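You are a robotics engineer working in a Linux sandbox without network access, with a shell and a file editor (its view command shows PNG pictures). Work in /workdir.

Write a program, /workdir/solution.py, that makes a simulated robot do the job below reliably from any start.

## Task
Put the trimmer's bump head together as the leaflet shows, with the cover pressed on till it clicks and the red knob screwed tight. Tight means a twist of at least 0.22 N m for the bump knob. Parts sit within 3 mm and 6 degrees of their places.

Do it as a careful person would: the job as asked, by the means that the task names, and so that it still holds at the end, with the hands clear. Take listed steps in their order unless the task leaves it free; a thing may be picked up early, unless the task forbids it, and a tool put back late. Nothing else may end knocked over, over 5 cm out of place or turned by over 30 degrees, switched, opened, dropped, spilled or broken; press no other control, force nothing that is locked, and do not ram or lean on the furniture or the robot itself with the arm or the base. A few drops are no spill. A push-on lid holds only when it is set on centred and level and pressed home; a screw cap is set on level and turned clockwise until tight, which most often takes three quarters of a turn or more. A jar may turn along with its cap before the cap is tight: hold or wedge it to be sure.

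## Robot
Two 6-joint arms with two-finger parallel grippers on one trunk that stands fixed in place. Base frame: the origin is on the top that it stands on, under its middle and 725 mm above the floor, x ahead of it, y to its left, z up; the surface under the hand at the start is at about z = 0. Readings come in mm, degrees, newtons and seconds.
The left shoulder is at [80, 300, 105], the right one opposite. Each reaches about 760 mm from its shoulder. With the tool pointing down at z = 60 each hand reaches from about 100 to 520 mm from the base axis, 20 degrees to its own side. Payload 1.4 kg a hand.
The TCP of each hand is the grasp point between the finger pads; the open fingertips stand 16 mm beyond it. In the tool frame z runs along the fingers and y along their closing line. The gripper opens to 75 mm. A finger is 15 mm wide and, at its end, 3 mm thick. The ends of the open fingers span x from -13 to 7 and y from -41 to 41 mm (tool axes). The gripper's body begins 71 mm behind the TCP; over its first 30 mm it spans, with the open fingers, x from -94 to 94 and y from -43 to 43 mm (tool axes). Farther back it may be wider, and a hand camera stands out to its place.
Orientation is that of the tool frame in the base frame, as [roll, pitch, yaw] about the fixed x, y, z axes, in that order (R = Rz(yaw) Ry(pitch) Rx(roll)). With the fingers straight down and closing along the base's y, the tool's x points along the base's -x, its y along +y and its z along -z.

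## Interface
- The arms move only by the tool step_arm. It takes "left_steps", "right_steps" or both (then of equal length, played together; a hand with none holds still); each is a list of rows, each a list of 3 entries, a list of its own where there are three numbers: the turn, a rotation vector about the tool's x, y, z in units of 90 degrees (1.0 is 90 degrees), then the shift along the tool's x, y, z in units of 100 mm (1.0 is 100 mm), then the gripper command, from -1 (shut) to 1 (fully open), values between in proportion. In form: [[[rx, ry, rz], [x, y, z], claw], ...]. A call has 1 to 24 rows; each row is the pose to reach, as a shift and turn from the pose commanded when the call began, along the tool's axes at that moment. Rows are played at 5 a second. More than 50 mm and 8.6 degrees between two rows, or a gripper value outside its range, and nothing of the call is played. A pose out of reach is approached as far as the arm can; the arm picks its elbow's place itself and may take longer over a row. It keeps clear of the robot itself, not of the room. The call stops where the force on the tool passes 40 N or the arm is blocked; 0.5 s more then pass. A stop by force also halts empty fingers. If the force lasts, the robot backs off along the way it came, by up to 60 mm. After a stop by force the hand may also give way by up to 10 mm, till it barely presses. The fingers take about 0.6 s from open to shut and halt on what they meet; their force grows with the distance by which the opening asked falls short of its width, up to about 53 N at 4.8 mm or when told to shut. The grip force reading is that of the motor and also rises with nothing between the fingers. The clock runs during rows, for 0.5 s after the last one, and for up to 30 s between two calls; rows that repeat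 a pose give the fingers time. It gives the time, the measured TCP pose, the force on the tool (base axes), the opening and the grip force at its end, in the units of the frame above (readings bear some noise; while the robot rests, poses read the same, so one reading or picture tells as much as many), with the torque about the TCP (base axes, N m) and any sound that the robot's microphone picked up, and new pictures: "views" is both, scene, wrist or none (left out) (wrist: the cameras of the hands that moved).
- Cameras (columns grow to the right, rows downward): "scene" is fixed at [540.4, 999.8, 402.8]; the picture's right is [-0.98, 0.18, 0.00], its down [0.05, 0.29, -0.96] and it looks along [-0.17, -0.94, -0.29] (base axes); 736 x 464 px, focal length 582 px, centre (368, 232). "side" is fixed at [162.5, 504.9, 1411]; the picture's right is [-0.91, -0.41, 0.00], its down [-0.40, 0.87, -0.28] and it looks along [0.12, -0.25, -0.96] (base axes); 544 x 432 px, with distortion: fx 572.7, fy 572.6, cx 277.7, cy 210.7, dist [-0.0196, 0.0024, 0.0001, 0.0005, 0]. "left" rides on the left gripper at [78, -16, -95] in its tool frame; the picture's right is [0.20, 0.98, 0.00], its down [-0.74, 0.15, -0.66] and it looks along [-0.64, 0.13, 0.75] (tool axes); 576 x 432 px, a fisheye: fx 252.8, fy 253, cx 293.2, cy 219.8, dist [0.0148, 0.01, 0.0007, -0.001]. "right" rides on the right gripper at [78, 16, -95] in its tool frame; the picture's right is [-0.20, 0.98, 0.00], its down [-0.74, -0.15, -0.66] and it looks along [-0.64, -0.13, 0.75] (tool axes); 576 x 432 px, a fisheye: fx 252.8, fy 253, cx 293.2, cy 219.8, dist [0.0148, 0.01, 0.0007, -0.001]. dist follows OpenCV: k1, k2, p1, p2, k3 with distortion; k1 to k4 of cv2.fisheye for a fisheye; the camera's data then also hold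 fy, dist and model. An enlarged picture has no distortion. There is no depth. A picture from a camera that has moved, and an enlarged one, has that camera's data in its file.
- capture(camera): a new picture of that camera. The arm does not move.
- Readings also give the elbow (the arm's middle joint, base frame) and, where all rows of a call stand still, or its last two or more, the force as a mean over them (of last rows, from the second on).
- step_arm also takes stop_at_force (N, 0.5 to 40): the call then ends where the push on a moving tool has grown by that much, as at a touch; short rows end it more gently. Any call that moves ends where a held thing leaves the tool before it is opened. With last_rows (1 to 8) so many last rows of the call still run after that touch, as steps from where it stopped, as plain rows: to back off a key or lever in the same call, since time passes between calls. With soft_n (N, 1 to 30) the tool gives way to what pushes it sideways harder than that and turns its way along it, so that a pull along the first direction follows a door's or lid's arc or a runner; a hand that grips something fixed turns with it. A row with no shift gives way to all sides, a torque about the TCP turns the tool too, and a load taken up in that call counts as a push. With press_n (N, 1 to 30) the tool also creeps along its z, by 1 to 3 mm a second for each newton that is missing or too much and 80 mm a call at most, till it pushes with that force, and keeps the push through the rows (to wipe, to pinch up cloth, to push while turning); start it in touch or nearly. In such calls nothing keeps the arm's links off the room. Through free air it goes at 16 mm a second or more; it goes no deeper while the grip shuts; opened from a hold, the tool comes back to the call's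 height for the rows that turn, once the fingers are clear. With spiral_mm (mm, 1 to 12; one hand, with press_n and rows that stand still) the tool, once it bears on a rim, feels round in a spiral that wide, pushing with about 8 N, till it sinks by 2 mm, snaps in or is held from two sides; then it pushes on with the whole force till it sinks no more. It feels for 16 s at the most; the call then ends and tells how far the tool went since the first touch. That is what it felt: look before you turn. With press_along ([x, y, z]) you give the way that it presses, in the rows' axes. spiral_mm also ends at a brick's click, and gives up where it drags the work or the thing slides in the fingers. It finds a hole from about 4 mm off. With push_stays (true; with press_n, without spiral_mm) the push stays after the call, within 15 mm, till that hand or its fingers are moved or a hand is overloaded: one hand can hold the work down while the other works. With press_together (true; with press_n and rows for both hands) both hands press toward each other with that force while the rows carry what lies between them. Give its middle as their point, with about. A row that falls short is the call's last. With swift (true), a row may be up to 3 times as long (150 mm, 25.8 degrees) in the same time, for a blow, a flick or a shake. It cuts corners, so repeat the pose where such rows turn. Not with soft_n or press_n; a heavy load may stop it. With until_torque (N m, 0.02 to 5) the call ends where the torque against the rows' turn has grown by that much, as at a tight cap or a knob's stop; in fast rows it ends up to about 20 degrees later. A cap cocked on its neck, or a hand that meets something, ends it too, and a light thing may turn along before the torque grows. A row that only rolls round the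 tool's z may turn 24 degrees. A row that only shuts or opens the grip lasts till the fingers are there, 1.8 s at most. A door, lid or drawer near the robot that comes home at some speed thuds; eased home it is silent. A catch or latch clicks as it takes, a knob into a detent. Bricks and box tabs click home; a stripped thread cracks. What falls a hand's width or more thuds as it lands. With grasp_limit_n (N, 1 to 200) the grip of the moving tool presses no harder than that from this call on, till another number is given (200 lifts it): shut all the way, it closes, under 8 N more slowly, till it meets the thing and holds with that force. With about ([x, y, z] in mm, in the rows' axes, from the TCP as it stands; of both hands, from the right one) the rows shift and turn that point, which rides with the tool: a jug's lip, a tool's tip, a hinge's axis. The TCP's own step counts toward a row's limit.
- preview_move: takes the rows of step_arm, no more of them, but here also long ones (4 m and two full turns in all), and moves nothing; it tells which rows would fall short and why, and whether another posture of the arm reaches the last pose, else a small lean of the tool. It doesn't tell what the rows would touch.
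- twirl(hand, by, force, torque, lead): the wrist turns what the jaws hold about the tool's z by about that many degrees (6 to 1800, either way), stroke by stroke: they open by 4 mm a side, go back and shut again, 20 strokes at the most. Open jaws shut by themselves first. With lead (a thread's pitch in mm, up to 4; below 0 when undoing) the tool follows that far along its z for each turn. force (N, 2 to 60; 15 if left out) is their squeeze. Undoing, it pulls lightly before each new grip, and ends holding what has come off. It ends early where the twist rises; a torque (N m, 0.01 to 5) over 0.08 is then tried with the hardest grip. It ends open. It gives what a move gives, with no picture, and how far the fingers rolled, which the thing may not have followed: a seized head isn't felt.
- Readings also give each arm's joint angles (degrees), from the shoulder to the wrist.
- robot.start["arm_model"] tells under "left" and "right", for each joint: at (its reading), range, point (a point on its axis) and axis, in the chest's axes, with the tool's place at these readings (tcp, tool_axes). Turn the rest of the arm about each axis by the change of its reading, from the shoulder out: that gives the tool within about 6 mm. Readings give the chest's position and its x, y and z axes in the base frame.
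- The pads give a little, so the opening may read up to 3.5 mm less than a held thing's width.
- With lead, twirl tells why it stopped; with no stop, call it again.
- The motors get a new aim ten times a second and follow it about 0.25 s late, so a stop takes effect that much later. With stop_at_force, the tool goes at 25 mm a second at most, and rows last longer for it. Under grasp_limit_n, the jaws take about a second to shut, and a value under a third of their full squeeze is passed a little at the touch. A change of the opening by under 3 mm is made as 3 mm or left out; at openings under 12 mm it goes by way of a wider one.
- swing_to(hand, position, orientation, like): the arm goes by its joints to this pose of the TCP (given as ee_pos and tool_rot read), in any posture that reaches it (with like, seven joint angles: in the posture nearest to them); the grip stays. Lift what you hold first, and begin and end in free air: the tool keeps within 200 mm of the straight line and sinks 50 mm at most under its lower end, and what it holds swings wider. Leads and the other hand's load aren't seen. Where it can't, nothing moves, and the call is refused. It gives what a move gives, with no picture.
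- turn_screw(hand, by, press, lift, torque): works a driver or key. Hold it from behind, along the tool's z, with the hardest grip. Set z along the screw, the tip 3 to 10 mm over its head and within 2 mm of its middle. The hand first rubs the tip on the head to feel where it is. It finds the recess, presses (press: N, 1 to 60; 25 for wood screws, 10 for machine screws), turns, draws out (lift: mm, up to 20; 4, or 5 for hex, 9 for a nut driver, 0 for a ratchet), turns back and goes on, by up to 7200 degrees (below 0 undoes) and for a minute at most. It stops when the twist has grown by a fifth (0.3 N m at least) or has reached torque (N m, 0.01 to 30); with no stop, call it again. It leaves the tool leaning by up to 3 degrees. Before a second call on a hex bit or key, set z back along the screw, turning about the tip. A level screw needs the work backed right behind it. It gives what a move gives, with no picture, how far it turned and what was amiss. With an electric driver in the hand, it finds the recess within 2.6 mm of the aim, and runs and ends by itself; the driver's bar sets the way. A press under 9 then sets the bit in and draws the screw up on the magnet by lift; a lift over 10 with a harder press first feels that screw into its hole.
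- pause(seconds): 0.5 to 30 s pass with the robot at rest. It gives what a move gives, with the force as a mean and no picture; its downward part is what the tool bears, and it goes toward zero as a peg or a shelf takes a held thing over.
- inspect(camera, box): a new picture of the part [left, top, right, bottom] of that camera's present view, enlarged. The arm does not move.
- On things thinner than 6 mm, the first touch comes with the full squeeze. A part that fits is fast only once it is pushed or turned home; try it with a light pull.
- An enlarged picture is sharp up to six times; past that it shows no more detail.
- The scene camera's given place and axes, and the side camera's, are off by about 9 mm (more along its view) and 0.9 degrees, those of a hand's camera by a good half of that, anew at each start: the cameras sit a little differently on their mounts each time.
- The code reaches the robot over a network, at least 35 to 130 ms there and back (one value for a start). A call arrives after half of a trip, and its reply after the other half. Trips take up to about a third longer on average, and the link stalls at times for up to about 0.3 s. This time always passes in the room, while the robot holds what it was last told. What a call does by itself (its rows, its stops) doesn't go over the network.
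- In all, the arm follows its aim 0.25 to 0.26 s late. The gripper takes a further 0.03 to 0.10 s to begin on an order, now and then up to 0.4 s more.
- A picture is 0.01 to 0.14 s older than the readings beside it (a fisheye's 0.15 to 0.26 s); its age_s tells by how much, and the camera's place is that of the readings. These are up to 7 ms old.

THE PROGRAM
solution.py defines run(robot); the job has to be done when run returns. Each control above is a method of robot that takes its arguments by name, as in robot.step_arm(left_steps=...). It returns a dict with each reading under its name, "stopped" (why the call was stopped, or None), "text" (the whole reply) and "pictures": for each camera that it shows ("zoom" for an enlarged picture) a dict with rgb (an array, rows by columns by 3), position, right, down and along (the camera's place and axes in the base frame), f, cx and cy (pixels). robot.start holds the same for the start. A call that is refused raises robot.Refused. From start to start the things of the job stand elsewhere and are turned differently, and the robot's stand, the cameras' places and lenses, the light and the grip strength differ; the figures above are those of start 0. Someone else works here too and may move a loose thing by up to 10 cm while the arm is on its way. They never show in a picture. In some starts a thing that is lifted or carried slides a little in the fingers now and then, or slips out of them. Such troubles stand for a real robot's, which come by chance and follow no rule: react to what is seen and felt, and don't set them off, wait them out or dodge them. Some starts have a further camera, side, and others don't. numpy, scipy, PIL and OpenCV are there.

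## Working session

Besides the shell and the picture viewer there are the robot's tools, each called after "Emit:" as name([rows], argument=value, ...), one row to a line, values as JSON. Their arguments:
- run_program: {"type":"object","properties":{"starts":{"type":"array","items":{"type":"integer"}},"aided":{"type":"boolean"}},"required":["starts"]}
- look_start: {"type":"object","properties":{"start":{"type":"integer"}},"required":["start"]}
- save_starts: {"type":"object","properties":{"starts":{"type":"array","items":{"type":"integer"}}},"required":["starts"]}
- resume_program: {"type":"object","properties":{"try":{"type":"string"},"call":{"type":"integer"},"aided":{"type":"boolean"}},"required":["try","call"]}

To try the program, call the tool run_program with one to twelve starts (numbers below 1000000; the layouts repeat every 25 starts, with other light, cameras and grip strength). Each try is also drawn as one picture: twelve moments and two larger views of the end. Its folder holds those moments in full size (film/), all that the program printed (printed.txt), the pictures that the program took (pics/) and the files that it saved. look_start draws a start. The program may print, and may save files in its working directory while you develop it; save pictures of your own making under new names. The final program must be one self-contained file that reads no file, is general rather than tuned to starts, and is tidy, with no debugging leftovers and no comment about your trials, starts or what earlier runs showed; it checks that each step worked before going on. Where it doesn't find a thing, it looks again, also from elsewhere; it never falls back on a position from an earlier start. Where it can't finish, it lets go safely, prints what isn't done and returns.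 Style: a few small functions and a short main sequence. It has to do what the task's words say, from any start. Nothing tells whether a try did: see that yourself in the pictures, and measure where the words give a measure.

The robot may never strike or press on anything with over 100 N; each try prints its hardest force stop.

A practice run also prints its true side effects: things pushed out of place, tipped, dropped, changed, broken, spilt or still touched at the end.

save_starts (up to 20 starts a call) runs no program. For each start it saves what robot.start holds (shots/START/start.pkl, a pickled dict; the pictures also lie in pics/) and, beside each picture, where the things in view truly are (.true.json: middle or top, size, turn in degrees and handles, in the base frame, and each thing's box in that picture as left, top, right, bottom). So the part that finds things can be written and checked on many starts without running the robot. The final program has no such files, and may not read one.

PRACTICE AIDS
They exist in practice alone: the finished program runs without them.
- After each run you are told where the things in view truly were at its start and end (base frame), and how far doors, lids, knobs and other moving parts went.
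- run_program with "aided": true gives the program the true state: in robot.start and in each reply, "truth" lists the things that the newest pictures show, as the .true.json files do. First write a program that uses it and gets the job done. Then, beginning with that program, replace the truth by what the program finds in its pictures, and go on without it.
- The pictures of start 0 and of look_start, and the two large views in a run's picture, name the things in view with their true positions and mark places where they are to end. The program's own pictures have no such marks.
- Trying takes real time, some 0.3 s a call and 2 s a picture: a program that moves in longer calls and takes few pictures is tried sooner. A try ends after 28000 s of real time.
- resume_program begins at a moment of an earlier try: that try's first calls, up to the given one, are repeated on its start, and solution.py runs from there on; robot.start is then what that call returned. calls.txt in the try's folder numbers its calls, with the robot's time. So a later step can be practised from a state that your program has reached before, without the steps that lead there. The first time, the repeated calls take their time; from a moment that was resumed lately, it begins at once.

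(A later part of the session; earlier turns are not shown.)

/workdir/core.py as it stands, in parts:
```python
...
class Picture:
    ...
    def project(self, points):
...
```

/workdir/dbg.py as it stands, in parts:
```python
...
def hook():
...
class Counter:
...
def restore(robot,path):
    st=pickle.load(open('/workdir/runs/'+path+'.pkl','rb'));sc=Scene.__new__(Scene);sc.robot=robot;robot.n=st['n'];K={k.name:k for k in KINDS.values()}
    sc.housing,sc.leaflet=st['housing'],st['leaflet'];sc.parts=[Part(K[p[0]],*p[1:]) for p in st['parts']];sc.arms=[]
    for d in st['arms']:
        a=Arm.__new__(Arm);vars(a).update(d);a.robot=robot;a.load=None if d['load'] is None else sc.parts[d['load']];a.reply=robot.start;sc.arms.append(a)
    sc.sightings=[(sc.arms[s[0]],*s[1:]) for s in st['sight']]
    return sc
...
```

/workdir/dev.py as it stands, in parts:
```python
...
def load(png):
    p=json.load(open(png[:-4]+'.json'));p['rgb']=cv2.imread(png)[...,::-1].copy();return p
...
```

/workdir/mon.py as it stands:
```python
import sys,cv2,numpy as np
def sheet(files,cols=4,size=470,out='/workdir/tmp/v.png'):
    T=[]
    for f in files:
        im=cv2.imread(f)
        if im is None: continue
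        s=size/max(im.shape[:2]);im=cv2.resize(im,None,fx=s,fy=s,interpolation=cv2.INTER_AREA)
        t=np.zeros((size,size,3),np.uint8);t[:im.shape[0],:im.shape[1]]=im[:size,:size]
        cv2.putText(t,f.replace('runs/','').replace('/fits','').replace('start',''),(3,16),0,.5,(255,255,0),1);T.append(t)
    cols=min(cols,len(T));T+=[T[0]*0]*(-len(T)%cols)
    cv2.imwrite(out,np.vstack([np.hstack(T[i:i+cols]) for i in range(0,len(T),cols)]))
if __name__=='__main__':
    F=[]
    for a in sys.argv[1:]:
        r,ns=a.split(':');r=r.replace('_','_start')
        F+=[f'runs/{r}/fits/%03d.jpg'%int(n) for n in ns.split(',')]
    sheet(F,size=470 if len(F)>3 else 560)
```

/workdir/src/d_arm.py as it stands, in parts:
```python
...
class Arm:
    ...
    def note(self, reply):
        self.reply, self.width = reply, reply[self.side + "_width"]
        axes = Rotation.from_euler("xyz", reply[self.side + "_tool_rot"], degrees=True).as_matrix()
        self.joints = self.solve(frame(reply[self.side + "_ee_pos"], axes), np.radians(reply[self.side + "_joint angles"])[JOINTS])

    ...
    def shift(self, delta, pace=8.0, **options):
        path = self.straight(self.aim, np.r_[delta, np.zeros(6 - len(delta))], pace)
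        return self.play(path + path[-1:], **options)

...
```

```bash
cd /workdir && grep -v "fit eyelet 0.[012]\|fit spring 0.[01]" runs/033_start12/dbg.txt | head -150 | cut -c1-200; cat t19.py; cat shots/0/pics/*scene.true.json | head -c 2500
```

```text
[1] fit fingers 0.58 [  1.6   2.6 -12.4] moved [  1.6   2.6 -12.4] [ 0.4  0.1 -0.2]
[2] fit fingers 0.63 [-3.6  6.3 -4.2] moved [-3.6  6.3 -4.2] [-0.1 -0.   0.1]
[3] fit housing 0.57 [275.3 123.9   3.2] moved [-0.2  0.5  0.8] [-0.3 -0.1  0.1]
[4] fit housing 0.58 [266.7 125.9   1. ] moved [-8.  -1.5  1. ] [-1.1  0.4 -0.3]
[5] fit housing 0.38 [267.1 127.7  -2.8] moved [-2.8  0.3 -2.8] [ 0.6  0.8 -0.2]
[6] fit housing 0.54 [267.7 126.7   0.5] moved [-1.3  0.2  0.5] [-0.2  0.2 -0.2]
[7] fit housing 0.55 [270.6 124.7   1.2] moved [ 1.9 -2.   1.2] [-0.6 -0.4 -0. ]
[8] fit housing 0.53 [267.8 124.7   0.3] moved [-1.2 -1.9  0.3] [-0.4  0.4  0.2]
[9] fit housing 0.55 [248.7 144.8   6. ] moved [-20.3  18.4   6. ] [ 0.3 -2.2  7.6]
[10] fit housing 0.54 [276.8 122.9  -1.1] moved [ 5.7 -3.4 -1.1] [-0.4 -0.  -0.3]
[11] fit housing 0.57 [270.1 125.7   4.2] moved [-1.4  0.1  4.2] [0.3 0.4 0.3]
[12] fit housing 0.51 [271.6 129.3   2.3] moved [0.7 2.4 2.3] [0.4 0.1 0.3]
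[13] fit housing 0.50 [270.  128.3  -0.2] moved [-0.7  0.9 -0.2] [ 0.1  0.2 -0.2]
[14] fit leaflet 0.31 [516.9 -88.9  -2. ] moved [ 0.1 -0.5 -2. ] [ 0.1 -0.   1.3]
[14] saved install0 41 real 111
[14] saved clear 41 real 111
[15] fit cover 0.32 [304.  -59.6   3.9] moved [-1.  -1.6  3.9] [ 0.1 -0.2  0. ]
[16] fit cover 0.33 [283.5 218.2   0.9] moved [-3.5 -5.8  0.9] [-0.1  0.2 -0. ]
[17] fit spool 0.25 [298.5 -67.7   4.8] moved [-0.5 -3.7  4.8] [  0.2  -0.  -32.4]
[18] fit spool 0.41 [371.9 221.8   1.6] moved [ 0.9 -2.2  1.6] [  0.    0.  -37.6]
[19] fit knob 0.20 [301.1 -58.3   0.4] moved [-3.9  2.7  0.4] [ 0.   0.1 -0. ]
[20] fit knob 0.37 [192.2 -91.   -0.6] moved [ 1.2 -0.  -0.6] [ 0.  -0.2  0.1]
[21] fit spring 0.21 [300.7 236.9   0.3] moved [-16.3   9.9   0.3] [ 0. -0. -0.]
[23] fit eyelet 0.37 [378.1 105.3   3.2] moved [1.1 7.3 3.2] [ -0.1   0.4 -16.5]
[24] fit spring 0.22 [300.8 237.    0. ] moved [-10.2 -17.    0. ] [ 0.  0. -0.]
[24] fit eyelet 0.63 [305.2 248.2  -0.1] moved [-5.8 -5.8 -0.1] [ 0.   0.  79.5]
[33] fit cover 0.01 [305.5 -38.7   0. ] moved [ 6.5 16.3  0. ] [0. 0. 0.]
[36] fit spring 0.39 [471.1 157.2   1.2] moved [ 1.1 -3.8  1.2] [-0.3 -0.   0.1]
[37] fit cover 0.39 [302.3 -59.6   2.5] moved [0.3 1.4 2.5] [-0.1  0.1 -0.1]
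[38] fit eyelet 0.57 [377.2 105.4   0.7] moved [-1.   0.1  0.7] [ 0.   0.1 -1. ]
[38] move eyelet left 12 6.0 True [299.  155.8  66. ]
[39] fit eyelet 0.60 [377.3 105.6   0.9] moved [0.1 0.2 0.3] [-0.1 -0.   0.1]
[40] fit eyelet 0.60 [377.3 105.8   0.8] moved [ 0.   0.2 -0.1] [-0.1 -0.   0.1]
[41] fit eyelet 0.42 [375.9 106.6  20.9] moved [-0.3  0.1  0.7] [-0.2 -0.1  0.1]
[41] saved hover 86 real 236
[42] fit eyelet 0.37 [298.4 155.1  96. ] moved [ 0.3 -0.3 -0.3] [-0.3 -0.3 -1.3]
[42] fit housing 0.48 [270.4 128.2  -0.3] moved [-0.4  0.6 -0.3] [-0.2 -0.1 -0. ]
[43] fit eyelet 0.42 [298.4 156.2  87.9] moved [ 0.1 -0.1 -0.1] [-0.3 -0.1 -0.5]
[43] fit housing 0.49 [269.6 128.2  -1.2] moved [-1.2  0.6 -1.2] [-0.  -0.   0.2]
[44] fit eyelet 0.41 [302.1 160.6  81.6] moved [0.1 0.1 0. ] [-0.1 -0.1 -0.6]
[44] fit housing 0.51 [269.8 127.1  -1.1] moved [-1.1 -0.5 -1.1] [-0.1 -0.2 -0.2]
[44] rim [46.8  0.7 82.7] [46.8 -0.1 82. ] 0.41 lag [-0.3 -0.5 -8.4]
[45] fit eyelet 0.46 [297.3 155.3  76. ] moved [-0.3  0.   0.3] [-0.3 -0.   0.3]
[45] fit housing 0.50 [269.8 127.1  -0.5] moved [-1.1 -0.5 -0.5] [-0.1 -0.2 -0.2]
[45] try 0 [ 0.2  0.7 -6.5] [-0.6  0.2 -0.1] 0.2 lag [-0.7 -0.  -2.5]
[46] fit housing 0.56 [270.  126.7   0.2] moved [-0.9 -0.9  0.2] [-0.1 -0.1 -0.2]
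[46] fit eyelet 0.34 [299.3 155.5  65.6] moved [ 1.2  0.5 -0.6] [ 1.2 -1.5  0.7]
[46] seated eyelet 0.34 [ 1.2 -0.5 -0.6] [-0.2 -2.   0.7]
[46] saved install1 101 real 282
[47] FAILED the eyelet isn't where it was
[47] saved clear 103 real 287
[48] fit eyelet 0.52 [476.6 373.8   2.5] moved [6.6 2.8 2.5] [ -0.2   0.  -44. ]
[49] fit eyelet 0.55 [472.5 377.7  -1.4] moved [-4.1  3.9 -1.4] [0.2 0.  0.4]
[49] move eyelet left 12 6.0 True [242.6  99.4  66. ]
[50] fit eyelet 0.62 [472.2 378.1  -0.7] moved [-0.3  0.4  0.8] [0.2 0.  0.2]
[51] fit eyelet 0.57 [472.2 377.3  -0.5] moved [ 0.  -0.8  0.2] [ 0.2 -0.  -0. ]
[52] fit eyelet 0.49 [471.7 378.4  19.4] moved [ 0.1 -0.5 -0.8] [ 0.5  0.2 -0.9]
[52] saved hover 119 real 329
[53] fit eyelet 0.42 [243.2 100.2  96.5] moved [-0.1  0.1  0.2] [-0.3 -0.4 -0.1]
[53] fit housing 0.55 [269.5 126.1   0.6] moved [-1.3 -1.5  0.6] [-0.4 -0.  -0.2]
[54] fit eyelet 0.45 [241.6  98.9  89. ] moved [ 0.  -0.1 -0.1] [-0.2 -0.2  0.2]
[54] fit housing 0.55 [269.1 125.4   0.5] moved [-1.7 -2.2  0.5] [-0.4  0.1 -0.2]
[55] fit eyelet 0.46 [238.2  94.3  83.4] moved [ 0.2 -0.  -0.1] [ 0.1 -0.3 -0.2]
[55] fit housing 0.56 [269.  125.4   0.2] moved [-1.9 -2.2  0.2] [-0.3  0.1 -0.1]
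[55] rim [-44.2  -0.6  83. ] [-44.   -1.6  82. ] 0.40 lag [-0.7 -0.4 -8.5]
[56] fit eyelet 0.44 [239.3  98.2  83.4] moved [-0.1  0.2  0.1] [0.2 0.1 0.3]
[56] fit housing 0.57 [269.2 125.8   0.2] moved [-1.6 -1.8  0.2] [-0.3  0.  -0.1]
[56] try 0 [ 0.9 -0.2 -0.1] [-0.6 -0.1  0.3] 0.1 lag [ 0.  -0.4 -8.3]
[57] fit eyelet 0.46 [240.5  98.8  83.5] moved [0.1 0.  0. ] [-0.2  0.   0.3]
[57] fit housing 0.56 [269.2 125.4   0.2] moved [-1.6 -2.1  0.2] [-0.4 -0.  -0.2]
[57] try 1 [-0.6  0.2 -0.1] [-0.2 -0.   0.6] 0.1 lag [-0.6 -0.6 -8.3]
[58] fit eyelet 0.48 [240.1  98.3  77. ] moved [ 0. -0.  0.] [-0.1 -0.2 -0.3]
[58] fit housing 0.57 [269.2 125.8   0.3] moved [-1.6 -1.8  0.3] [-0.3  0.  -0.1]
[58] try 2 [ 0.3  0.3 -6.7] [-0.5 -0.1  0.3] 0.1 lag [-0.6 -0.3 -1.9]
[59] fit housing 0.58 [269.6 125.5   0.5] moved [-1.2 -2.1  0.5] [-0.4 -0.  -0.1]
[59] fit eyelet 0.47 [239.   99.   69.8] moved [-2.3  1.2  3.1] [-0.1 -0.2  0.3]
[59] seated eyelet 0.47 [-0.8  2.5  3.1] [-0.2 -0.1  0.3]
[59] FAILED the eyelet doesn't sit in its place
[59] saved clear 139 real 388
[61] fit eyelet 0.30 [231.9  20.   -0.1] moved [-7.1 -3.  -0.1] [-0.  -0.  40.8]
[63] fit eyelet 0.31 [350.6 123.    0.2] moved [-17.4  -8.    0.2] [  0.1   0.1 -45.3]
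[81] fit eyelet 0.31 [472.2 155.2  -0.1] moved [23.2 -8.8 -0.1] [  0.   -0.  -14.4]
[83] fit eyelet 0.31 [176.6 -93.4   0.2] moved [ 9.6 -8.4  0.2] [ -0.    0.  -90.3]
[92] fit eyelet 0.38 [369.  247.6  -0.1] moved [28.   2.6 -0.1] [ -0.   -0.  -88.5]
[95] fit eyelet 0.32 [ 96.  -21.8   0. ] moved [-8.   3.2  0. ] [ 0.  -0.  14.8]
[96] fit eyelet 0.39 [266.   35.6   0.2] moved [3.  6.6 0.2] [  0.2   0.1 -45.6]
[96] FAILED the eyelet can't be reached
[96] saved clear 192 real 500
[97] fit eyelet 0.31 [ 95.8 -21.2   0. ] moved [-8.2  3.8  0. ] [ 0.  -0.  14.8]
[98] fit eyelet 0.40 [266.   35.6  -0.1] moved [ 3.   6.6 -0.1] [  0.2   0.1 -45.5]
[98] FAILED the eyelet can't be reached
[98] saved clear 196 real 509
[99] fit eyelet 0.32 [ 95.6 -20.9  -0. ] moved [-11.4   4.1  -0. ] [-0.   0.  14.6]
[100] fit eyelet 0.39 [266.   35.6  -0. ] moved [ 3.   6.6 -0. ] [  0.2   0.1 -45.6]
[100] FAILED the eyelet can't be reached
[100] saved clear 200 real 517
[101] fit eyelet 0.33 [ 95.9 -22.1  -0. ] moved [-8.1  2.9 -0. ] [ 0.  -0.  14.6]
[102] fit eyelet 0.38 [265.9  35.5  -0.2] moved [ 2.9  6.5 -0.2] [  0.2   0.1 -45.6]
[102] FAILED the eyelet can't be reached
[102] saved clear 204 real 524
[103] fit eyelet 0.34 [ 96.2 -23.2  -0. ] moved [-7.8  1.8 -0. ] [-0.  -0.  14.7]
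[104] fit eyelet 0.39 [266.   35.5  -0.4] moved [ 3.   6.5 -0.4] [  0.2   0.1 -45.6]
[104] FAILED the eyelet can't be reached
[104] saved clear 208 real 533
[105] fit eyelet 0.35 [ 96.1 -23.1  -0. ] moved [-7.9  1.9 -0. ] [ 0.  -0.  14.7]
[113] fit eyelet 0.33 [594.8 102.2  -0.1] moved [ -4.2 -13.8  -0.1] [  0.    0.  -45.8]
[122] fit eyelet 0.44 [177.3 -97.2  -0.3] moved [ 7.3 -3.2 -0.3] [ -0.    0.  -91.1]
[125] fit eyelet 0.31 [289.3 -81.1  -0.3] moved [ 8.3 -5.1 -0.3] [ 0.  -0.  34.6]
[131] fit eyelet 0.58 [204.7 -93.5   0.1] moved [-4.3 12.5  0.1] [-0.   0.  16.1]
[133] fit eyelet 0.30 [316.9 -76.4  -0. ] moved [-6.1  5.6 -0. ] [ 0.   0.  79.7]
[143] fit eyelet 0.30 [232.4  20.7   0. ] moved [-9.6 -2.3  0. ] [-0.  -0.  40.3]
[159] fit eyelet 0.35 [174.6 -94.6   0.2] moved [7.6 8.4 0.2] [ 0.1  0.1 73. ]
[168] fit eyelet 0.40 [265.9  53.6   0.3] moved [-18.1  18.6   0.3] [-0.   0.  29.2]
[172] fit eyelet 0.42 [357.3 242.1   0.1] moved [19.3  6.1  0.1] [  0.    0.  -55.8]
[176] fit eyelet 0.36 [363.8 196.9  -0.3] moved [ 22.8 -12.1  -0.3] [  0.1  -0.  -23.9]
[192] fit eyelet 0.48 [358.4 242.8   0. ] moved [20.4  3.8  0. ] [ 0.   0.  23.4]
[198] fit eyelet 0.43 [ 199.9 -104.2    0.2] moved [-3.1  4.8  0.2] [ -0.1   0.1 -85. ]
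[199] fit eyelet 0.30 [ 176.1 -105.    -0.2] moved [ 3.1 13.  -0.2] [ -0.    0.  -74.5]
[214] fit eyelet 0.36 [176.7 -92.1   0.1] moved [ 9.7 -4.1  0.1] [  0.    0.  -87.8]
[215] fit eyelet 0.31 [473.9 158.8   0.2] moved [0.9 9.8 0.2] [  0.    0.  -58.4]
[222] fit eyelet 0.31 [-38.7 317.4   0.1] moved [ -7.7 -11.6   0.1] [ 0.2  0.  13.9]
[230] fit eyelet 0.33 [194.3 100.7  -0.5] moved [21.3 -9.3 -0.5] [ 0.  -0.  44.9]
[258] fit eyelet 0.31 [ 317.7 -185.1   -1.5] moved [ 6.7 16.9 -1.5] [-0.  -0.  33.1]
[279] fit eyelet 0.43 [387.9 201.4   0. ] moved [ 4.9 16.4  0. ] [ -0.   -0.1 -42.2]
[282] FAILED the eyelet couldn't be put in
[282] saved clear 434 real 1040
import json,glob,pickle,sys,time,numpy as np,core
from core import *
from dbg import KINDS
H=pickle.load(open('tmp/housings.pkl','rb'))
class R: pass
def mk(s):
    r=R();r.start=pickle.load(open(f'shots/{s}/start.pkl','rb'));sc=Scene(r)
    T={}
    for f in glob.glob(f'shots/{s}/pics/*.true.json'):
        for t in json.load(open(f))['things']: T[(t['name'],tuple(t['centre']))]=t
    sc.housing=upright(H[s][0],H[s][1],0,H[s][2])
    for n,k in KINDS.items():
        for t in T.values():
            if t['name']==n: sc.parts.append(Part(k,upright(*t['centre'][:2],0,np.radians(t['yaw']))))
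    for t in T.values():
        if t['name']=='leaflet': sc.leaflet=upright(*t['centre'][:2],0,np.radians(t['yaw']))
    for a in sc.arms: a.joints=a.polar(*HOME);a.aim=a.joints.copy()
    return sc
if __name__=='__main__':
  for s in map(int,sys.argv[1:]):
    sc=mk(s);out=[];t0=time.time()
    for p in sc.parts:
        for k in range(3):
            try: m=plan(sc,p)
            except Failed as e: out.append('FAIL '+str(e));break
            g=m.grasp;tl=np.degrees(np.arccos(min(1,-g.tool[2,2])))
            d='%s%s t%d w%d o%d/%d'%(p.kind.name[:3],g.arm.side[0].upper(),round(tl),g.width,np.degrees(off_bearing(g.arm,m.start@g.tool)),np.degrees(off_bearing(g.arm,m.goal@g.tool)))
            if not m.final: d+=' ->(%d,%d)'%tuple(m.goal[:2,3])
            if m.final and p.kind is KNOB: d+=' sw%d'%np.degrees(np.ptp(swing(sc,p,g.arm,m.goal,inv(g.tool))))
            out.append(d);p.pose=m.goal
            if m.final: p.home=True;break
    print(s,'%.0fs'%(time.time()-t0),' | '.join(out),flush=True)
{"time_s": 0.0, "things": [{"name": "line eyelet", "centre": [529.0, 420.0, 8.0], "size": [12.0, 18.0, 16.0], "yaw": -40.0, "tilt": 0, "foot_top_z": [0.0, 16.0], "box": [289, 403, 306, 424]}, {"name": "line eyelet", "centre": [438.0, 375.0, 8.0], "size": [12.0, 18.0, 16.0], "yaw": -25.0, "tilt": 0, "foot_top_z": [0.0, 16.0], "box": [363, 376, 375, 395]}, {"name": "coil spring", "centre": [562.0, 150.0, 12.0], "size": [22.0, 22.0, 24.0], "yaw": 115.0, "tilt": 0, "foot_top_z": [0.0, 24.0], "box": [259, 305, 275, 325]}, {"name": "line spool", "centre": [160.0, 114.0, 24.0], "size": [62.0, 62.0, 47.0], "yaw": -54.0, "tilt": 0, "foot_top_z": [0.0, 47.0], "box": [481, 268, 519, 303]}, {"name": "spool cover", "centre": [128.0, -91.0, 11.0], "size": [98.0, 98.0, 22.0], "yaw": -47.0, "tilt":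 0, "foot_top_z": [0.0, 23.0], "box": [453, 243, 501, 265]}, {"name": "bump knob", "centre": [282.0, 44.0, 13.0], "size": [42.0, 42.0, 26.0], "yaw": 31.0, "tilt": 0, "foot_top_z": [0.0, 26.0], "box": [412, 270, 434, 290]}, {"name": "flower pot", "centre": [346.0, -375.0, 37.0], "size": [80.0, 80.0, 74.0], "yaw": -135.0, "tilt": 0, "foot_top_z": [0.0, 74.0]}, {"name": "flower pot", "centre": [233.0, -445.0, 60.0], "size": [130.0, 130.0, 120.0], "yaw": -135.0, "tilt": 0, "foot_top_z": [0.0, 120.0], "box": [375, 166, 418, 220]}, {"name": "leaflet", "centre": [687.0, 37.0, 133.0], "size": [420.0, 193.0, 265.0], "yaw": -137.0, "tilt": 0, "foot_top_z": [0.0, 265.0], "box": [27, 131, 317, 365]}]}
```

```bash
cd /workdir && cat > t28.py <<'E'
import json,glob,pickle,numpy as np
H=pickle.load(open('tmp/housings.pkl','rb'))
for s in range(25):
    T={}
    for f in glob.glob(f'shots/{s}/pics/*.true.json'):
        for t in json.load(open(f))['things']: T[(t['name'],tuple(t['centre']))]=t
    print(s,'H',np.round(H[s][:2]),round(np.degrees(H[s][2])),' '.join('%s(%d,%d%s)'%(t['name'].split()[-1][:4] if t['name'].split()[-1] in('eyelet','spring','spool','cover','knob','leaflet') else t['name'].upper(),*t['centre'][:2],'' if t['name'].split()[-1] in('eyelet','spring','spool','cover','knob','leaflet') else ';%d,%d,%d'%tuple(t['size'])) for t in T.values()))
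E
python3 t28.py; python3 mon.py 033_12:24,59,131,96,122,192,172,279
```

```text
0 H [371. 171.] 46 eyel(529,420) eyel(438,375) spri(562,150) spoo(160,114) cove(128,-91) knob(282,44) FLOWER POT(346,-375;80,80,74) FLOWER POT(233,-445;130,130,120) leaf(687,37)
1 H [413. 126.] 45 eyel(302,116) eyel(523,211) spri(266,83) spoo(459,382) cove(356,-48) knob(523,80) FLOWER POT(382,-410;80,80,74) FLOWER POT(269,-481;130,130,120) leaf(691,-21)
2 H [240. 281.] 90 eyel(224,460) eyel(385,306) spri(173,494) spoo(180,172) cove(267,51) knob(197,387) FLOWER POT(580,-250;130,130,120) FLOWER POT(610,-120;80,80,74) TWINE BALL(580,780;78,68,68)
3 H [367.  78.] 45 eyel(365,331) eyel(470,57) spri(327,164) spoo(506,161) cove(188,-42) knob(425,-5) FLOWER POT(346,-445;80,80,74) FLOWER POT(233,-516;130,130,120) leaf(581,-104)
4 H [324.  58.] 45 eyel(209,181) eyel(363,-116) spri(395,144) spoo(412,-34) cove(256,-146) knob(142,84) FLOWER POT(311,-481;80,80,74) FLOWER POT(198,-552;130,130,120) leaf(593,-131)
5 H [417. 131.] 45 eyel(329,248) eyel(541,297) spri(430,39) spoo(249,78) cove(236,-88) knob(431,-43) FLOWER POT(382,-410;80,80,74) FLOWER POT(269,-481;130,130,120) leaf(549,-149)
6 H [348.  74.] 90 eyel(186,151) eyel(262,97) spri(334,209) spoo(193,47) cove(288,-137) knob(411,-223) leaf(547,106) FLOWER POT(710,-320;80,80,74) FLOWER POT(680,-450;130,130,120) TWINE BALL(680,580;78,68,68)
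7 H [225. 271.] 91 eyel(277,372) eyel(148,115) spri(289,219) spoo(9,144) cove(115,-146) knob(166,14) leaf(487,302) FLOWER POT(530,-300;130,130,120) FLOWER POT(560,-170;80,80,74)
8 H [415. 129.] 47 eyel(380,235) eyel(436,-8) spri(438,338) spoo(251,1) cove(222,-157) knob(274,101) FLOWER POT(382,-410;80,80,74) FLOWER POT(269,-481;130,130,120) leaf(648,-30)
9 H [318.  92.] 45 eyel(318,-78) eyel(247,-16) spri(352,264) spoo(383,2) cove(161,-118) knob(455,214) FLOWER POT(276,-445;80,80,74) FLOWER POT(163,-516;130,130,120) leaf(506,-106)
10 H [ 378. -105.] 0 eyel(461,96) eyel(446,-209) spri(500,-149) spoo(400,1) cove(259,44) knob(166,-113) leaf(379,-411)
11 H [241.  83.] 90 eyel(425,56) eyel(382,109) spri(338,182) spoo(135,3) cove(339,-189) knob(78,153) leaf(555,133) FLOWER POT(610,-320;80,80,74) FLOWER POT(580,-450;130,130,120) TWINE BALL(580,580;78,68,68)
12 H [281. 136.] 45 eyel(473,376) eyel(375,104) spri(468,159) spoo(368,218) cove(300,-62) knob(188,-94) FLOWER POT(240,-410;80,80,74) FLOWER POT(127,-481;130,130,120) leaf(516,-89)
13 H [330. -51.] 135 eyel(366,86) eyel(330,72) spri(233,46) spoo(194,-168) cove(527,-275) knob(307,-252) leaf(524,166) TWINE BALL(212,537;78,68,68)
14 H [349. 169.] 90 eyel(412,87) eyel(266,406) spri(271,62) spoo(562,1) cove(303,-140) knob(385,27) leaf(635,287) FLOWER POT(680,-350;130,130,120) FLOWER POT(710,-220;80,80,74)
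15 H [396.  92.] 46 eyel(218,199) eyel(471,179) spri(531,189) spoo(258,132) cove(211,-85) knob(507,79) FLOWER POT(346,-445;80,80,74) FLOWER POT(233,-516;130,130,120) leaf(603,-115)
16 H [323. -53.] 135 eyel(223,179) eyel(74,-59) spri(367,34) spoo(494,-219) cove(245,-139) knob(184,49) leaf(533,173) TWINE BALL(212,537;78,68,68)
17 H [387. 166.] 45 eyel(542,319) eyel(450,266) spri(596,290) spoo(299,288) cove(225,172) knob(290,16) FLOWER POT(346,-375;80,80,74) FLOWER POT(233,-445;130,130,120) leaf(503,-131)
18 H [ 391. -110.] 136 eyel(260,176) eyel(262,-84) spri(421,34) spoo(322,-277) cove(492,-353) knob(596,-229) TWINE BALL(283,467;78,68,68) leaf(567,103)
19 H [380. 157.] 45 eyel(537,170) eyel(358,358) spri(418,265) spoo(158,73) cove(230,-192) knob(506,222) FLOWER POT(346,-375;80,80,74) FLOWER POT(233,-445;130,130,120) leaf(653,12)
20 H [359. 171.] 44 eyel(467,312) eyel(322,40) spri(459,212) spoo(308,403) cove(389,-158) knob(241,2) FLOWER POT(346,-375;80,80,74) FLOWER POT(233,-445;130,130,120) leaf(633,50)
21 H [376. 115.] 45 eyel(494,142) eyel(476,259) spri(316,142) spoo(275,266) cove(254,-214) knob(239,106) FLOWER POT(346,-445;80,80,74) FLOWER POT(233,-516;130,130,120) leaf(683,-27)
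22 H [375.  97.] 0 eyel(272,89) eyel(18,164) spri(222,-6) spoo(664,75) cove(543,79) knob(203,187) leaf(451,374) FLOWER POT(770,460;80,80,74)
23 H [349.  78.] 90 eyel(171,-22) eyel(358,-84) spri(442,135) spoo(238,66) cove(489,-250) knob(259,-154) leaf(604,181) FLOWER POT(710,-320;80,80,74) FLOWER POT(680,-450;130,130,120) TWINE BALL(680,580;78,68,68)
24 H [382. 195.] 46 eyel(454,136) eyel(511,252) spri(549,96) spoo(332,295) cove(311,7) knob(207,202) FLOWER POT(382,-339;80,80,74) FLOWER POT(269,-410;130,130,120) leaf(608,-33)
```

View /workdir/tmp/v.png

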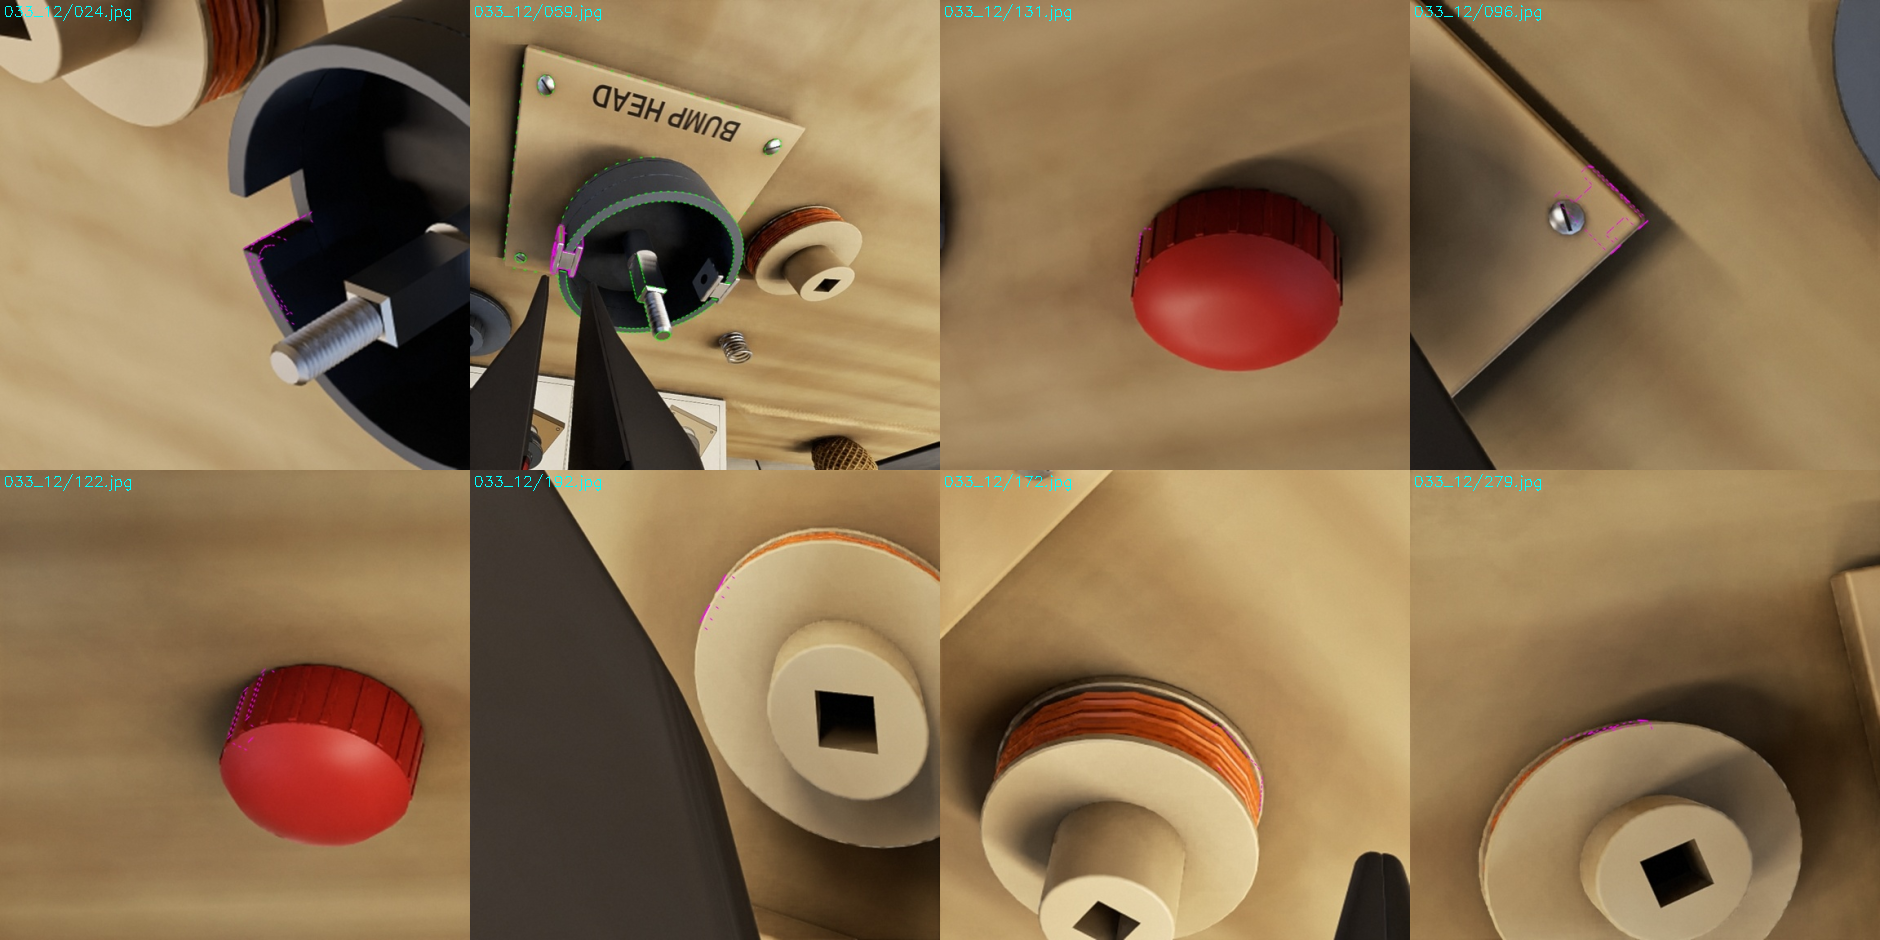

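```bash
cd /workdir && cat runs/034_start5/dbg.txt | cut -c1-120; python3 mon.py 034_5:1,2,3,4,5,6,7,8; tail -22 runs/033_start5/calls.txt | cut -c1-150
```

```text
[1] fit eyelet 0.03 [589.5 271.9   0.1] moved [ 46.5 -22.1   0.1] [ 0.  -0.  -0.4]
[2] fit eyelet 0.45 [536.9 297.   -6.2] moved [-6.1  3.  -6.2] [-0.   0.1  0.6]
[3] fit eyelet 0.20 [585.3 298.9  -1.7] moved [42.3  4.9 -1.7] [-0. -0.  1.]
[4] fit eyelet 0.53 [551.7 296.8   5.6] moved [8.7 2.8 5.6] [0.1 0.1 0.3]
[5] fit eyelet 0.53 [553.5 298.1   4.4] moved [10.5  4.1  4.4] [ 0.  -0.1  0.2]
[6] fit eyelet 0.56 [547.  296.6   3.9] moved [4.  2.6 3.9] [0.1 0.  0.4]
[7] fit eyelet 0.55 [545.5 296.9   2.9] moved [2.5 2.9 2.9] [0.1 0.  0.3]
[8] fit eyelet 0.55 [545.5 296.9   2.9] moved [2.5 2.9 2.9] [ 0.1 -0.   0.3]
[9] fit eyelet 0.58 [544.  298.4  -0. ] moved [ 1.   4.4 -0. ] [0.  0.  0.5]
[10] fit eyelet 0.51 [544.8 297.    2.4] moved [1.8 3.  2.4] [ 0.1 -0.   0.4]
63 112.3 s inspect
64 118.4 s step_arm
65 119.4 s step_arm
66 124.0 s step_arm
67 124.0 s inspect
68 126.6 s step_arm
69 129.9 s step_arm
70 135.9 s step_arm
71 137.7 s step_arm
72 137.7 s capture
73 137.8 s inspect
74 144.5 s step_arm
75 146.9 s step_arm
76 146.9 s inspect
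77 150.0 s step_arm
78 150.0 s inspect
79 151.8 s step_arm
80 151.9 s inspect
81 153.8 s step_arm
82 158.0 s step_arm
83 161.8 s step_arm
84 162.8 s step_arm
```

View /workdir/tmp/v.png

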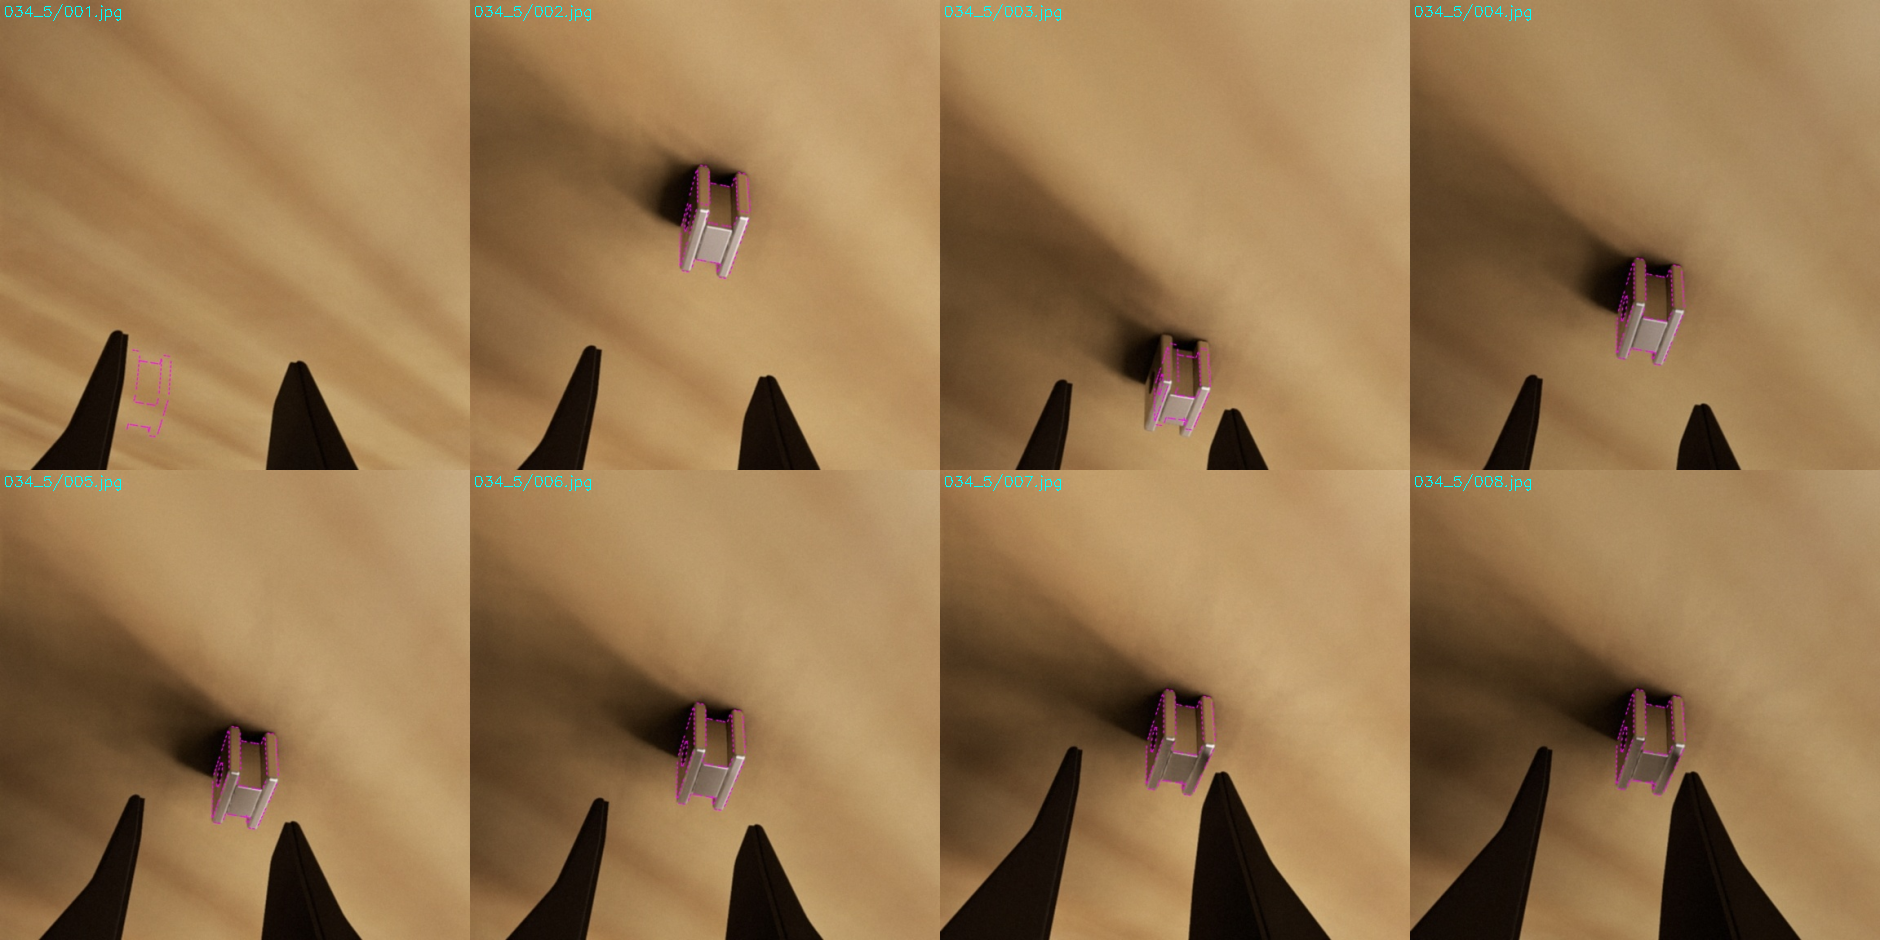

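```bash
cd /workdir && cat > solution.py <<'E'
import sys; sys.path.insert(0,'/workdir')
from dbg import *
def run(robot):
    hook();robot=Counter(robot);sc=restore(robot,'033_start5/clear_67');a=sc.arms[0]
    def trace(tag,n):
        print(tag,np.degrees(a.aim))
        for k in range(n):
            r=robot.step_arm(left_steps=[[[0,0,0],[0,0,0],a.opening/37.5-1]]) if k%4==3 else robot.inspect(camera='left',box=[200,100,400,300])
            print('  ',r.get('t'),np.array(r.get('left_joint angles',np.zeros(7))),r.get('left_ee_pos'),r.get('left_tool_rot'))
            time.sleep(.1)
        a.note(robot.pause(seconds=.5))
    a.note(robot.start);trace('start',8)
    a.shift((2,0,-12));trace('down',8)
    a.shift((2,0,-12));trace('down',6)
E
```

```text
(no output)
```

Emit:
resume_program(try="033_start5", call=66)

```text
start 5: the program ran to its end; ended at 137 s after 27 calls; force stops 0; side effects: none; picture: runs/035_start5/film.png
truly, at the start (base frame, mm): line eyelet middle [329.0, 248.0, 8.0], turned 97.0 degrees; line eyelet middle [541.0, 297.0, 8.0], turned 77.0 degrees; coil spring middle [430.0, 39.0, 12.0], turned -135.0 degrees; line spool middle [249.0, 78.0, 24.0], turned -45.0 degrees; spool cover middle [236.0, -88.0, 11.0], turned 50.0 degrees; bump knob middle [431.0, -43.0, 13.0], turned -86.0 degrees; flower pot middle [382.0, -410.0, 37.0], turned -135.0 degrees; flower pot middle [269.0, -481.0, 60.0], turned -135.0 degrees; leaflet middle [549.0, -149.0, 133.0], turned -136.0 degrees
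truly, at the end (base frame, mm): line eyelet middle [329.0, 248.0, 8.0], turned 97.0 degrees; line eyelet middle [541.0, 297.0, 8.0], turned 77.0 degrees; coil spring middle [430.0, 39.0, 12.0], turned -135.0 degrees; line spool middle [249.0, 78.0, 24.0], turned -45.0 degrees; spool cover middle [236.0, -88.0, 11.0], turned 50.0 degrees; bump knob middle [431.0, -43.0, 13.0], turned -86.0 degrees; flower pot middle [269.0, -481.0, 60.0], turned -135.0 degrees; flower pot middle [382.0, -410.0, 37.0], turned -135.0 degrees; leaflet middle [549.0, -149.0, 133.0], turned -136.0 degrees
start [  2.   61.2  24.8  86.5  89.1 -10.3]
   None [0. 0. 0. 0. 0. 0. 0.] None None
   None [0. 0. 0. 0. 0. 0. 0.] None None
   None [0. 0. 0. 0. 0. 0. 0.] None None
   125.2 [  1.9  64.1   0.   20.5  89.2  89.1 -10.1] [538.5, 288.9, 59.8] [179.8, 6.3, 167.9]
   None [0. 0. 0. 0. 0. 0. 0.] None None
   None [0. 0. 0. 0. 0. 0. 0.] None None
   None [0. 0. 0. 0. 0. 0. 0.] None None
   126.5 [  1.9  64.1   0.   20.5  89.2  89.1 -10.1] [538.7, 288.9, 59.8] [179.8, 6.3, 167.9]
down [  1.9  60.   30.   82.5  89.1 -10.3]
   None [0. 0. 0. 0. 0. 0. 0.] None None
   None [0. 0. 0. 0. 0. 0. 0.] None None
   None [0. 0. 0. 0. 0. 0. 0.] None None
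   130.0 [  1.9  59.7   0.   28.8  83.   89.1 -10.1] [543.9, 289.4, 60.4] [179.4, 8.5, 167.9]
   None [0. 0. 0. 0. 0. 0. 0.] None None
   None [0. 0. 0. 0. 0. 0. 0.] None None
   None [0. 0. 0. 0. 0. 0. 0.] None None
   131.4 [  1.9  59.7   0.   28.8  83.   89.1 -10.1] [544.0, 289.4, 60.4] [179.4, 8.5, 167.9]
down [  1.9  59.6  33.6  79.4  89.1 -10.3]
   None [0. 0. 0. 0. 0. 0. 0.] None None
   None [0. 0. 0. 0. 0. 0. 0.] None None
   None [0. 0. 0. 0. 0. 0. 0.] None None
   135.1 [  1.9  58.5   0.   35.7  78.5  89.1 -10.3] [541.6, 289.6, 40.8] [179.6, 7.3, 167.8]
   None [0. 0. 0. 0. 0. 0. 0.] None None
   None [0. 0. 0. 0. 0. 0. 0.] None None
```

```bash
cd /workdir && ls runs/035_start5/pics | head -50; cat runs/035_start5/printed.txt | tail -3; python3 - <<'E'
import glob,json,mon
F=sorted(glob.glob('runs/035_start5/pics/*.png'))
mon.sheet(F[-18:],cols=6,size=300)
for f in F[-18:]:
    try:
        d=json.load(open(f[:-4]+'.json'));print(f[-14:],d.get('position'),d.get('along'),d.get('age_s'))
    except Exception as e: print(e)
E
```

```text
083_zoom.json
083_zoom.png
084_zoom.json
084_zoom.png
085_zoom.json
085_zoom.png
087_zoom.json
087_zoom.png
088_zoom.json
088_zoom.png
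089_zoom.json
089_zoom.png
094_zoom.json
094_zoom.png
095_zoom.json
095_zoom.png
096_zoom.json
096_zoom.png
098_zoom.json
098_zoom.png
099_zoom.json
099_zoom.png
100_zoom.json
100_zoom.png
105_zoom.json
105_zoom.png
106_zoom.json
106_zoom.png
107_zoom.json
107_zoom.png
109_zoom.json
109_zoom.png
110_zoom.json
110_zoom.png
   135.1 [  1.9  58.5   0.   35.7  78.5  89.1 -10.3] [541.6, 289.6, 40.8] [179.6, 7.3, 167.8]
   None [0. 0. 0. 0. 0. 0. 0.] None None
   None [0. 0. 0. 0. 0. 0. 0.] None None
s/083_zoom.png [448.9, 292.0, 145.3] [0.7268, -0.018, -0.6866] 0.236
s/084_zoom.png [448.5, 292.1, 145.8] [0.7254, -0.0175, -0.6881] 0.249
s/085_zoom.png [448.2, 292.1, 145.9] [0.724, -0.0175, -0.6896] 0.241
s/087_zoom.png [450.2, 292.0, 144.6] [0.7338, -0.0177, -0.6792] 0.248
s/088_zoom.png [450.3, 292.0, 144.7] [0.7342, -0.0177, -0.6787] 0.241
s/089_zoom.png [450.3, 292.0, 144.6] [0.734, -0.0177, -0.679] 0.233
s/094_zoom.png [452.0, 292.4, 140.2] [0.757, -0.0179, -0.6532] 0.245
s/095_zoom.png [451.7, 292.4, 140.6] [0.7561, -0.0179, -0.6542] 0.228
s/096_zoom.png [451.8, 292.4, 140.7] [0.7564, -0.0179, -0.6538] 0.221
s/098_zoom.png [452.7, 292.0, 141.6] [0.7613, -0.018, -0.6482] 0.217
s/099_zoom.png [452.7, 292.0, 141.6] [0.7613, -0.018, -0.6482] 0.244
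s/100_zoom.png [452.7, 292.0, 141.6] [0.7613, -0.018, -0.6482] 0.236
s/105_zoom.png [450.4, 292.5, 122.6] [0.7401, -0.0192, -0.6722] 0.224
s/106_zoom.png [449.4, 292.5, 121.2] [0.7335, -0.0188, -0.6795] 0.24
s/107_zoom.png [451.6, 292.6, 123.8] [0.7464, -0.0191, -0.6652] 0.233
s/109_zoom.png [451.7, 292.6, 124.0] [0.7473, -0.0192, -0.6642] 0.229
s/110_zoom.png [451.8, 292.6, 124.0] [0.7473, -0.0192, -0.6642] 0.222
```

View /workdir/tmp/v.png

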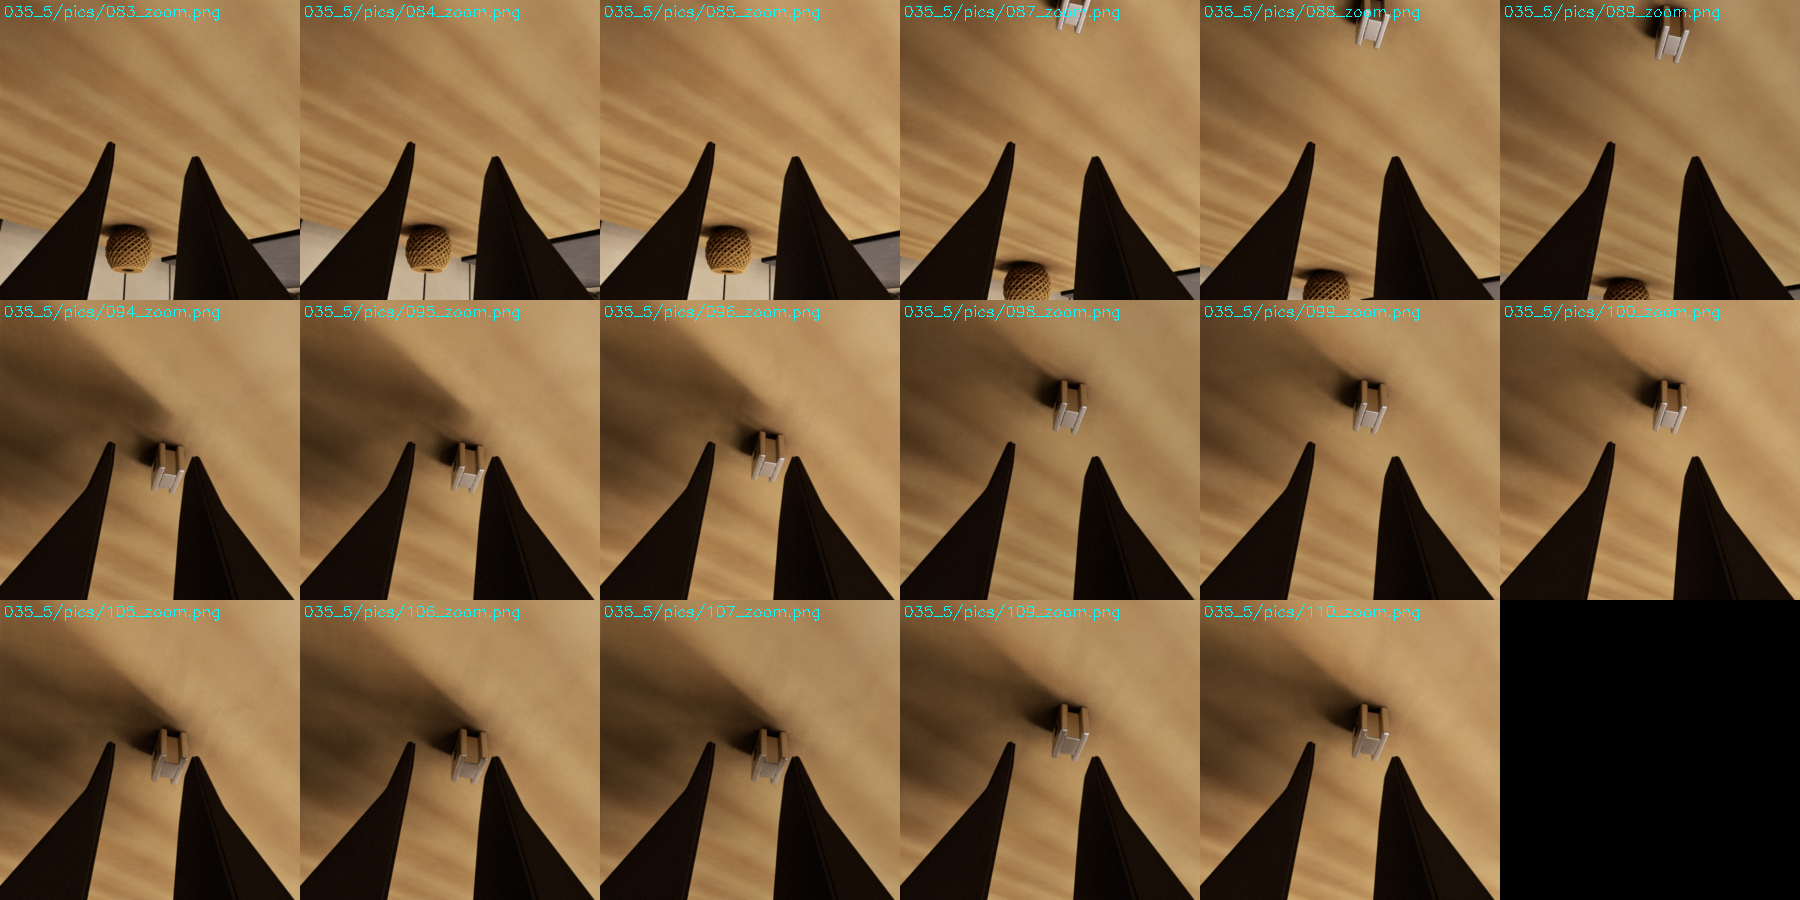

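```bash
cd /workdir && cat > solution.py <<'E'
import sys; sys.path.insert(0,'/workdir')
from dbg import *
def run(robot):
    hook();robot=Counter(robot);sc=restore(robot,'033_start5/clear_67');a=sc.arms[0]
    P=Picture(robot.capture(camera='scene')['pictures']['scene']);c=P.project(np.array([510,290,70.]));box=[int(v) for v in (*(c-80),*(c+80))]
    T=[]
    def shot(tag):
        for cam,b in (('scene',box),('left',[200,100,400,300])):
            p=robot.inspect(camera=cam,box=b)['pictures']['zoom'];im=cv2.resize(p['rgb'][...,::-1],(230,230));cv2.putText(im,tag,(3,15),0,.5,(255,255,0),1);T.append(im)
    def trace(tag):
        shot(tag+' a');time.sleep(.3);shot(tag+' b');time.sleep(1);shot(tag+' c');a.note(robot.pause(seconds=.5));shot(tag+' pause')
    a.note(robot.start);trace('start')
    a.shift((2,0,-12));trace('down')
    a.shift((0,0,0));trace('zero')
    a.shift((2,0,-12));trace('down')
    cv2.imwrite('sheet.png',np.vstack([np.hstack(T[i:i+8]) for i in range(0,len(T),8)]))
E
```

```text
(no output)
```

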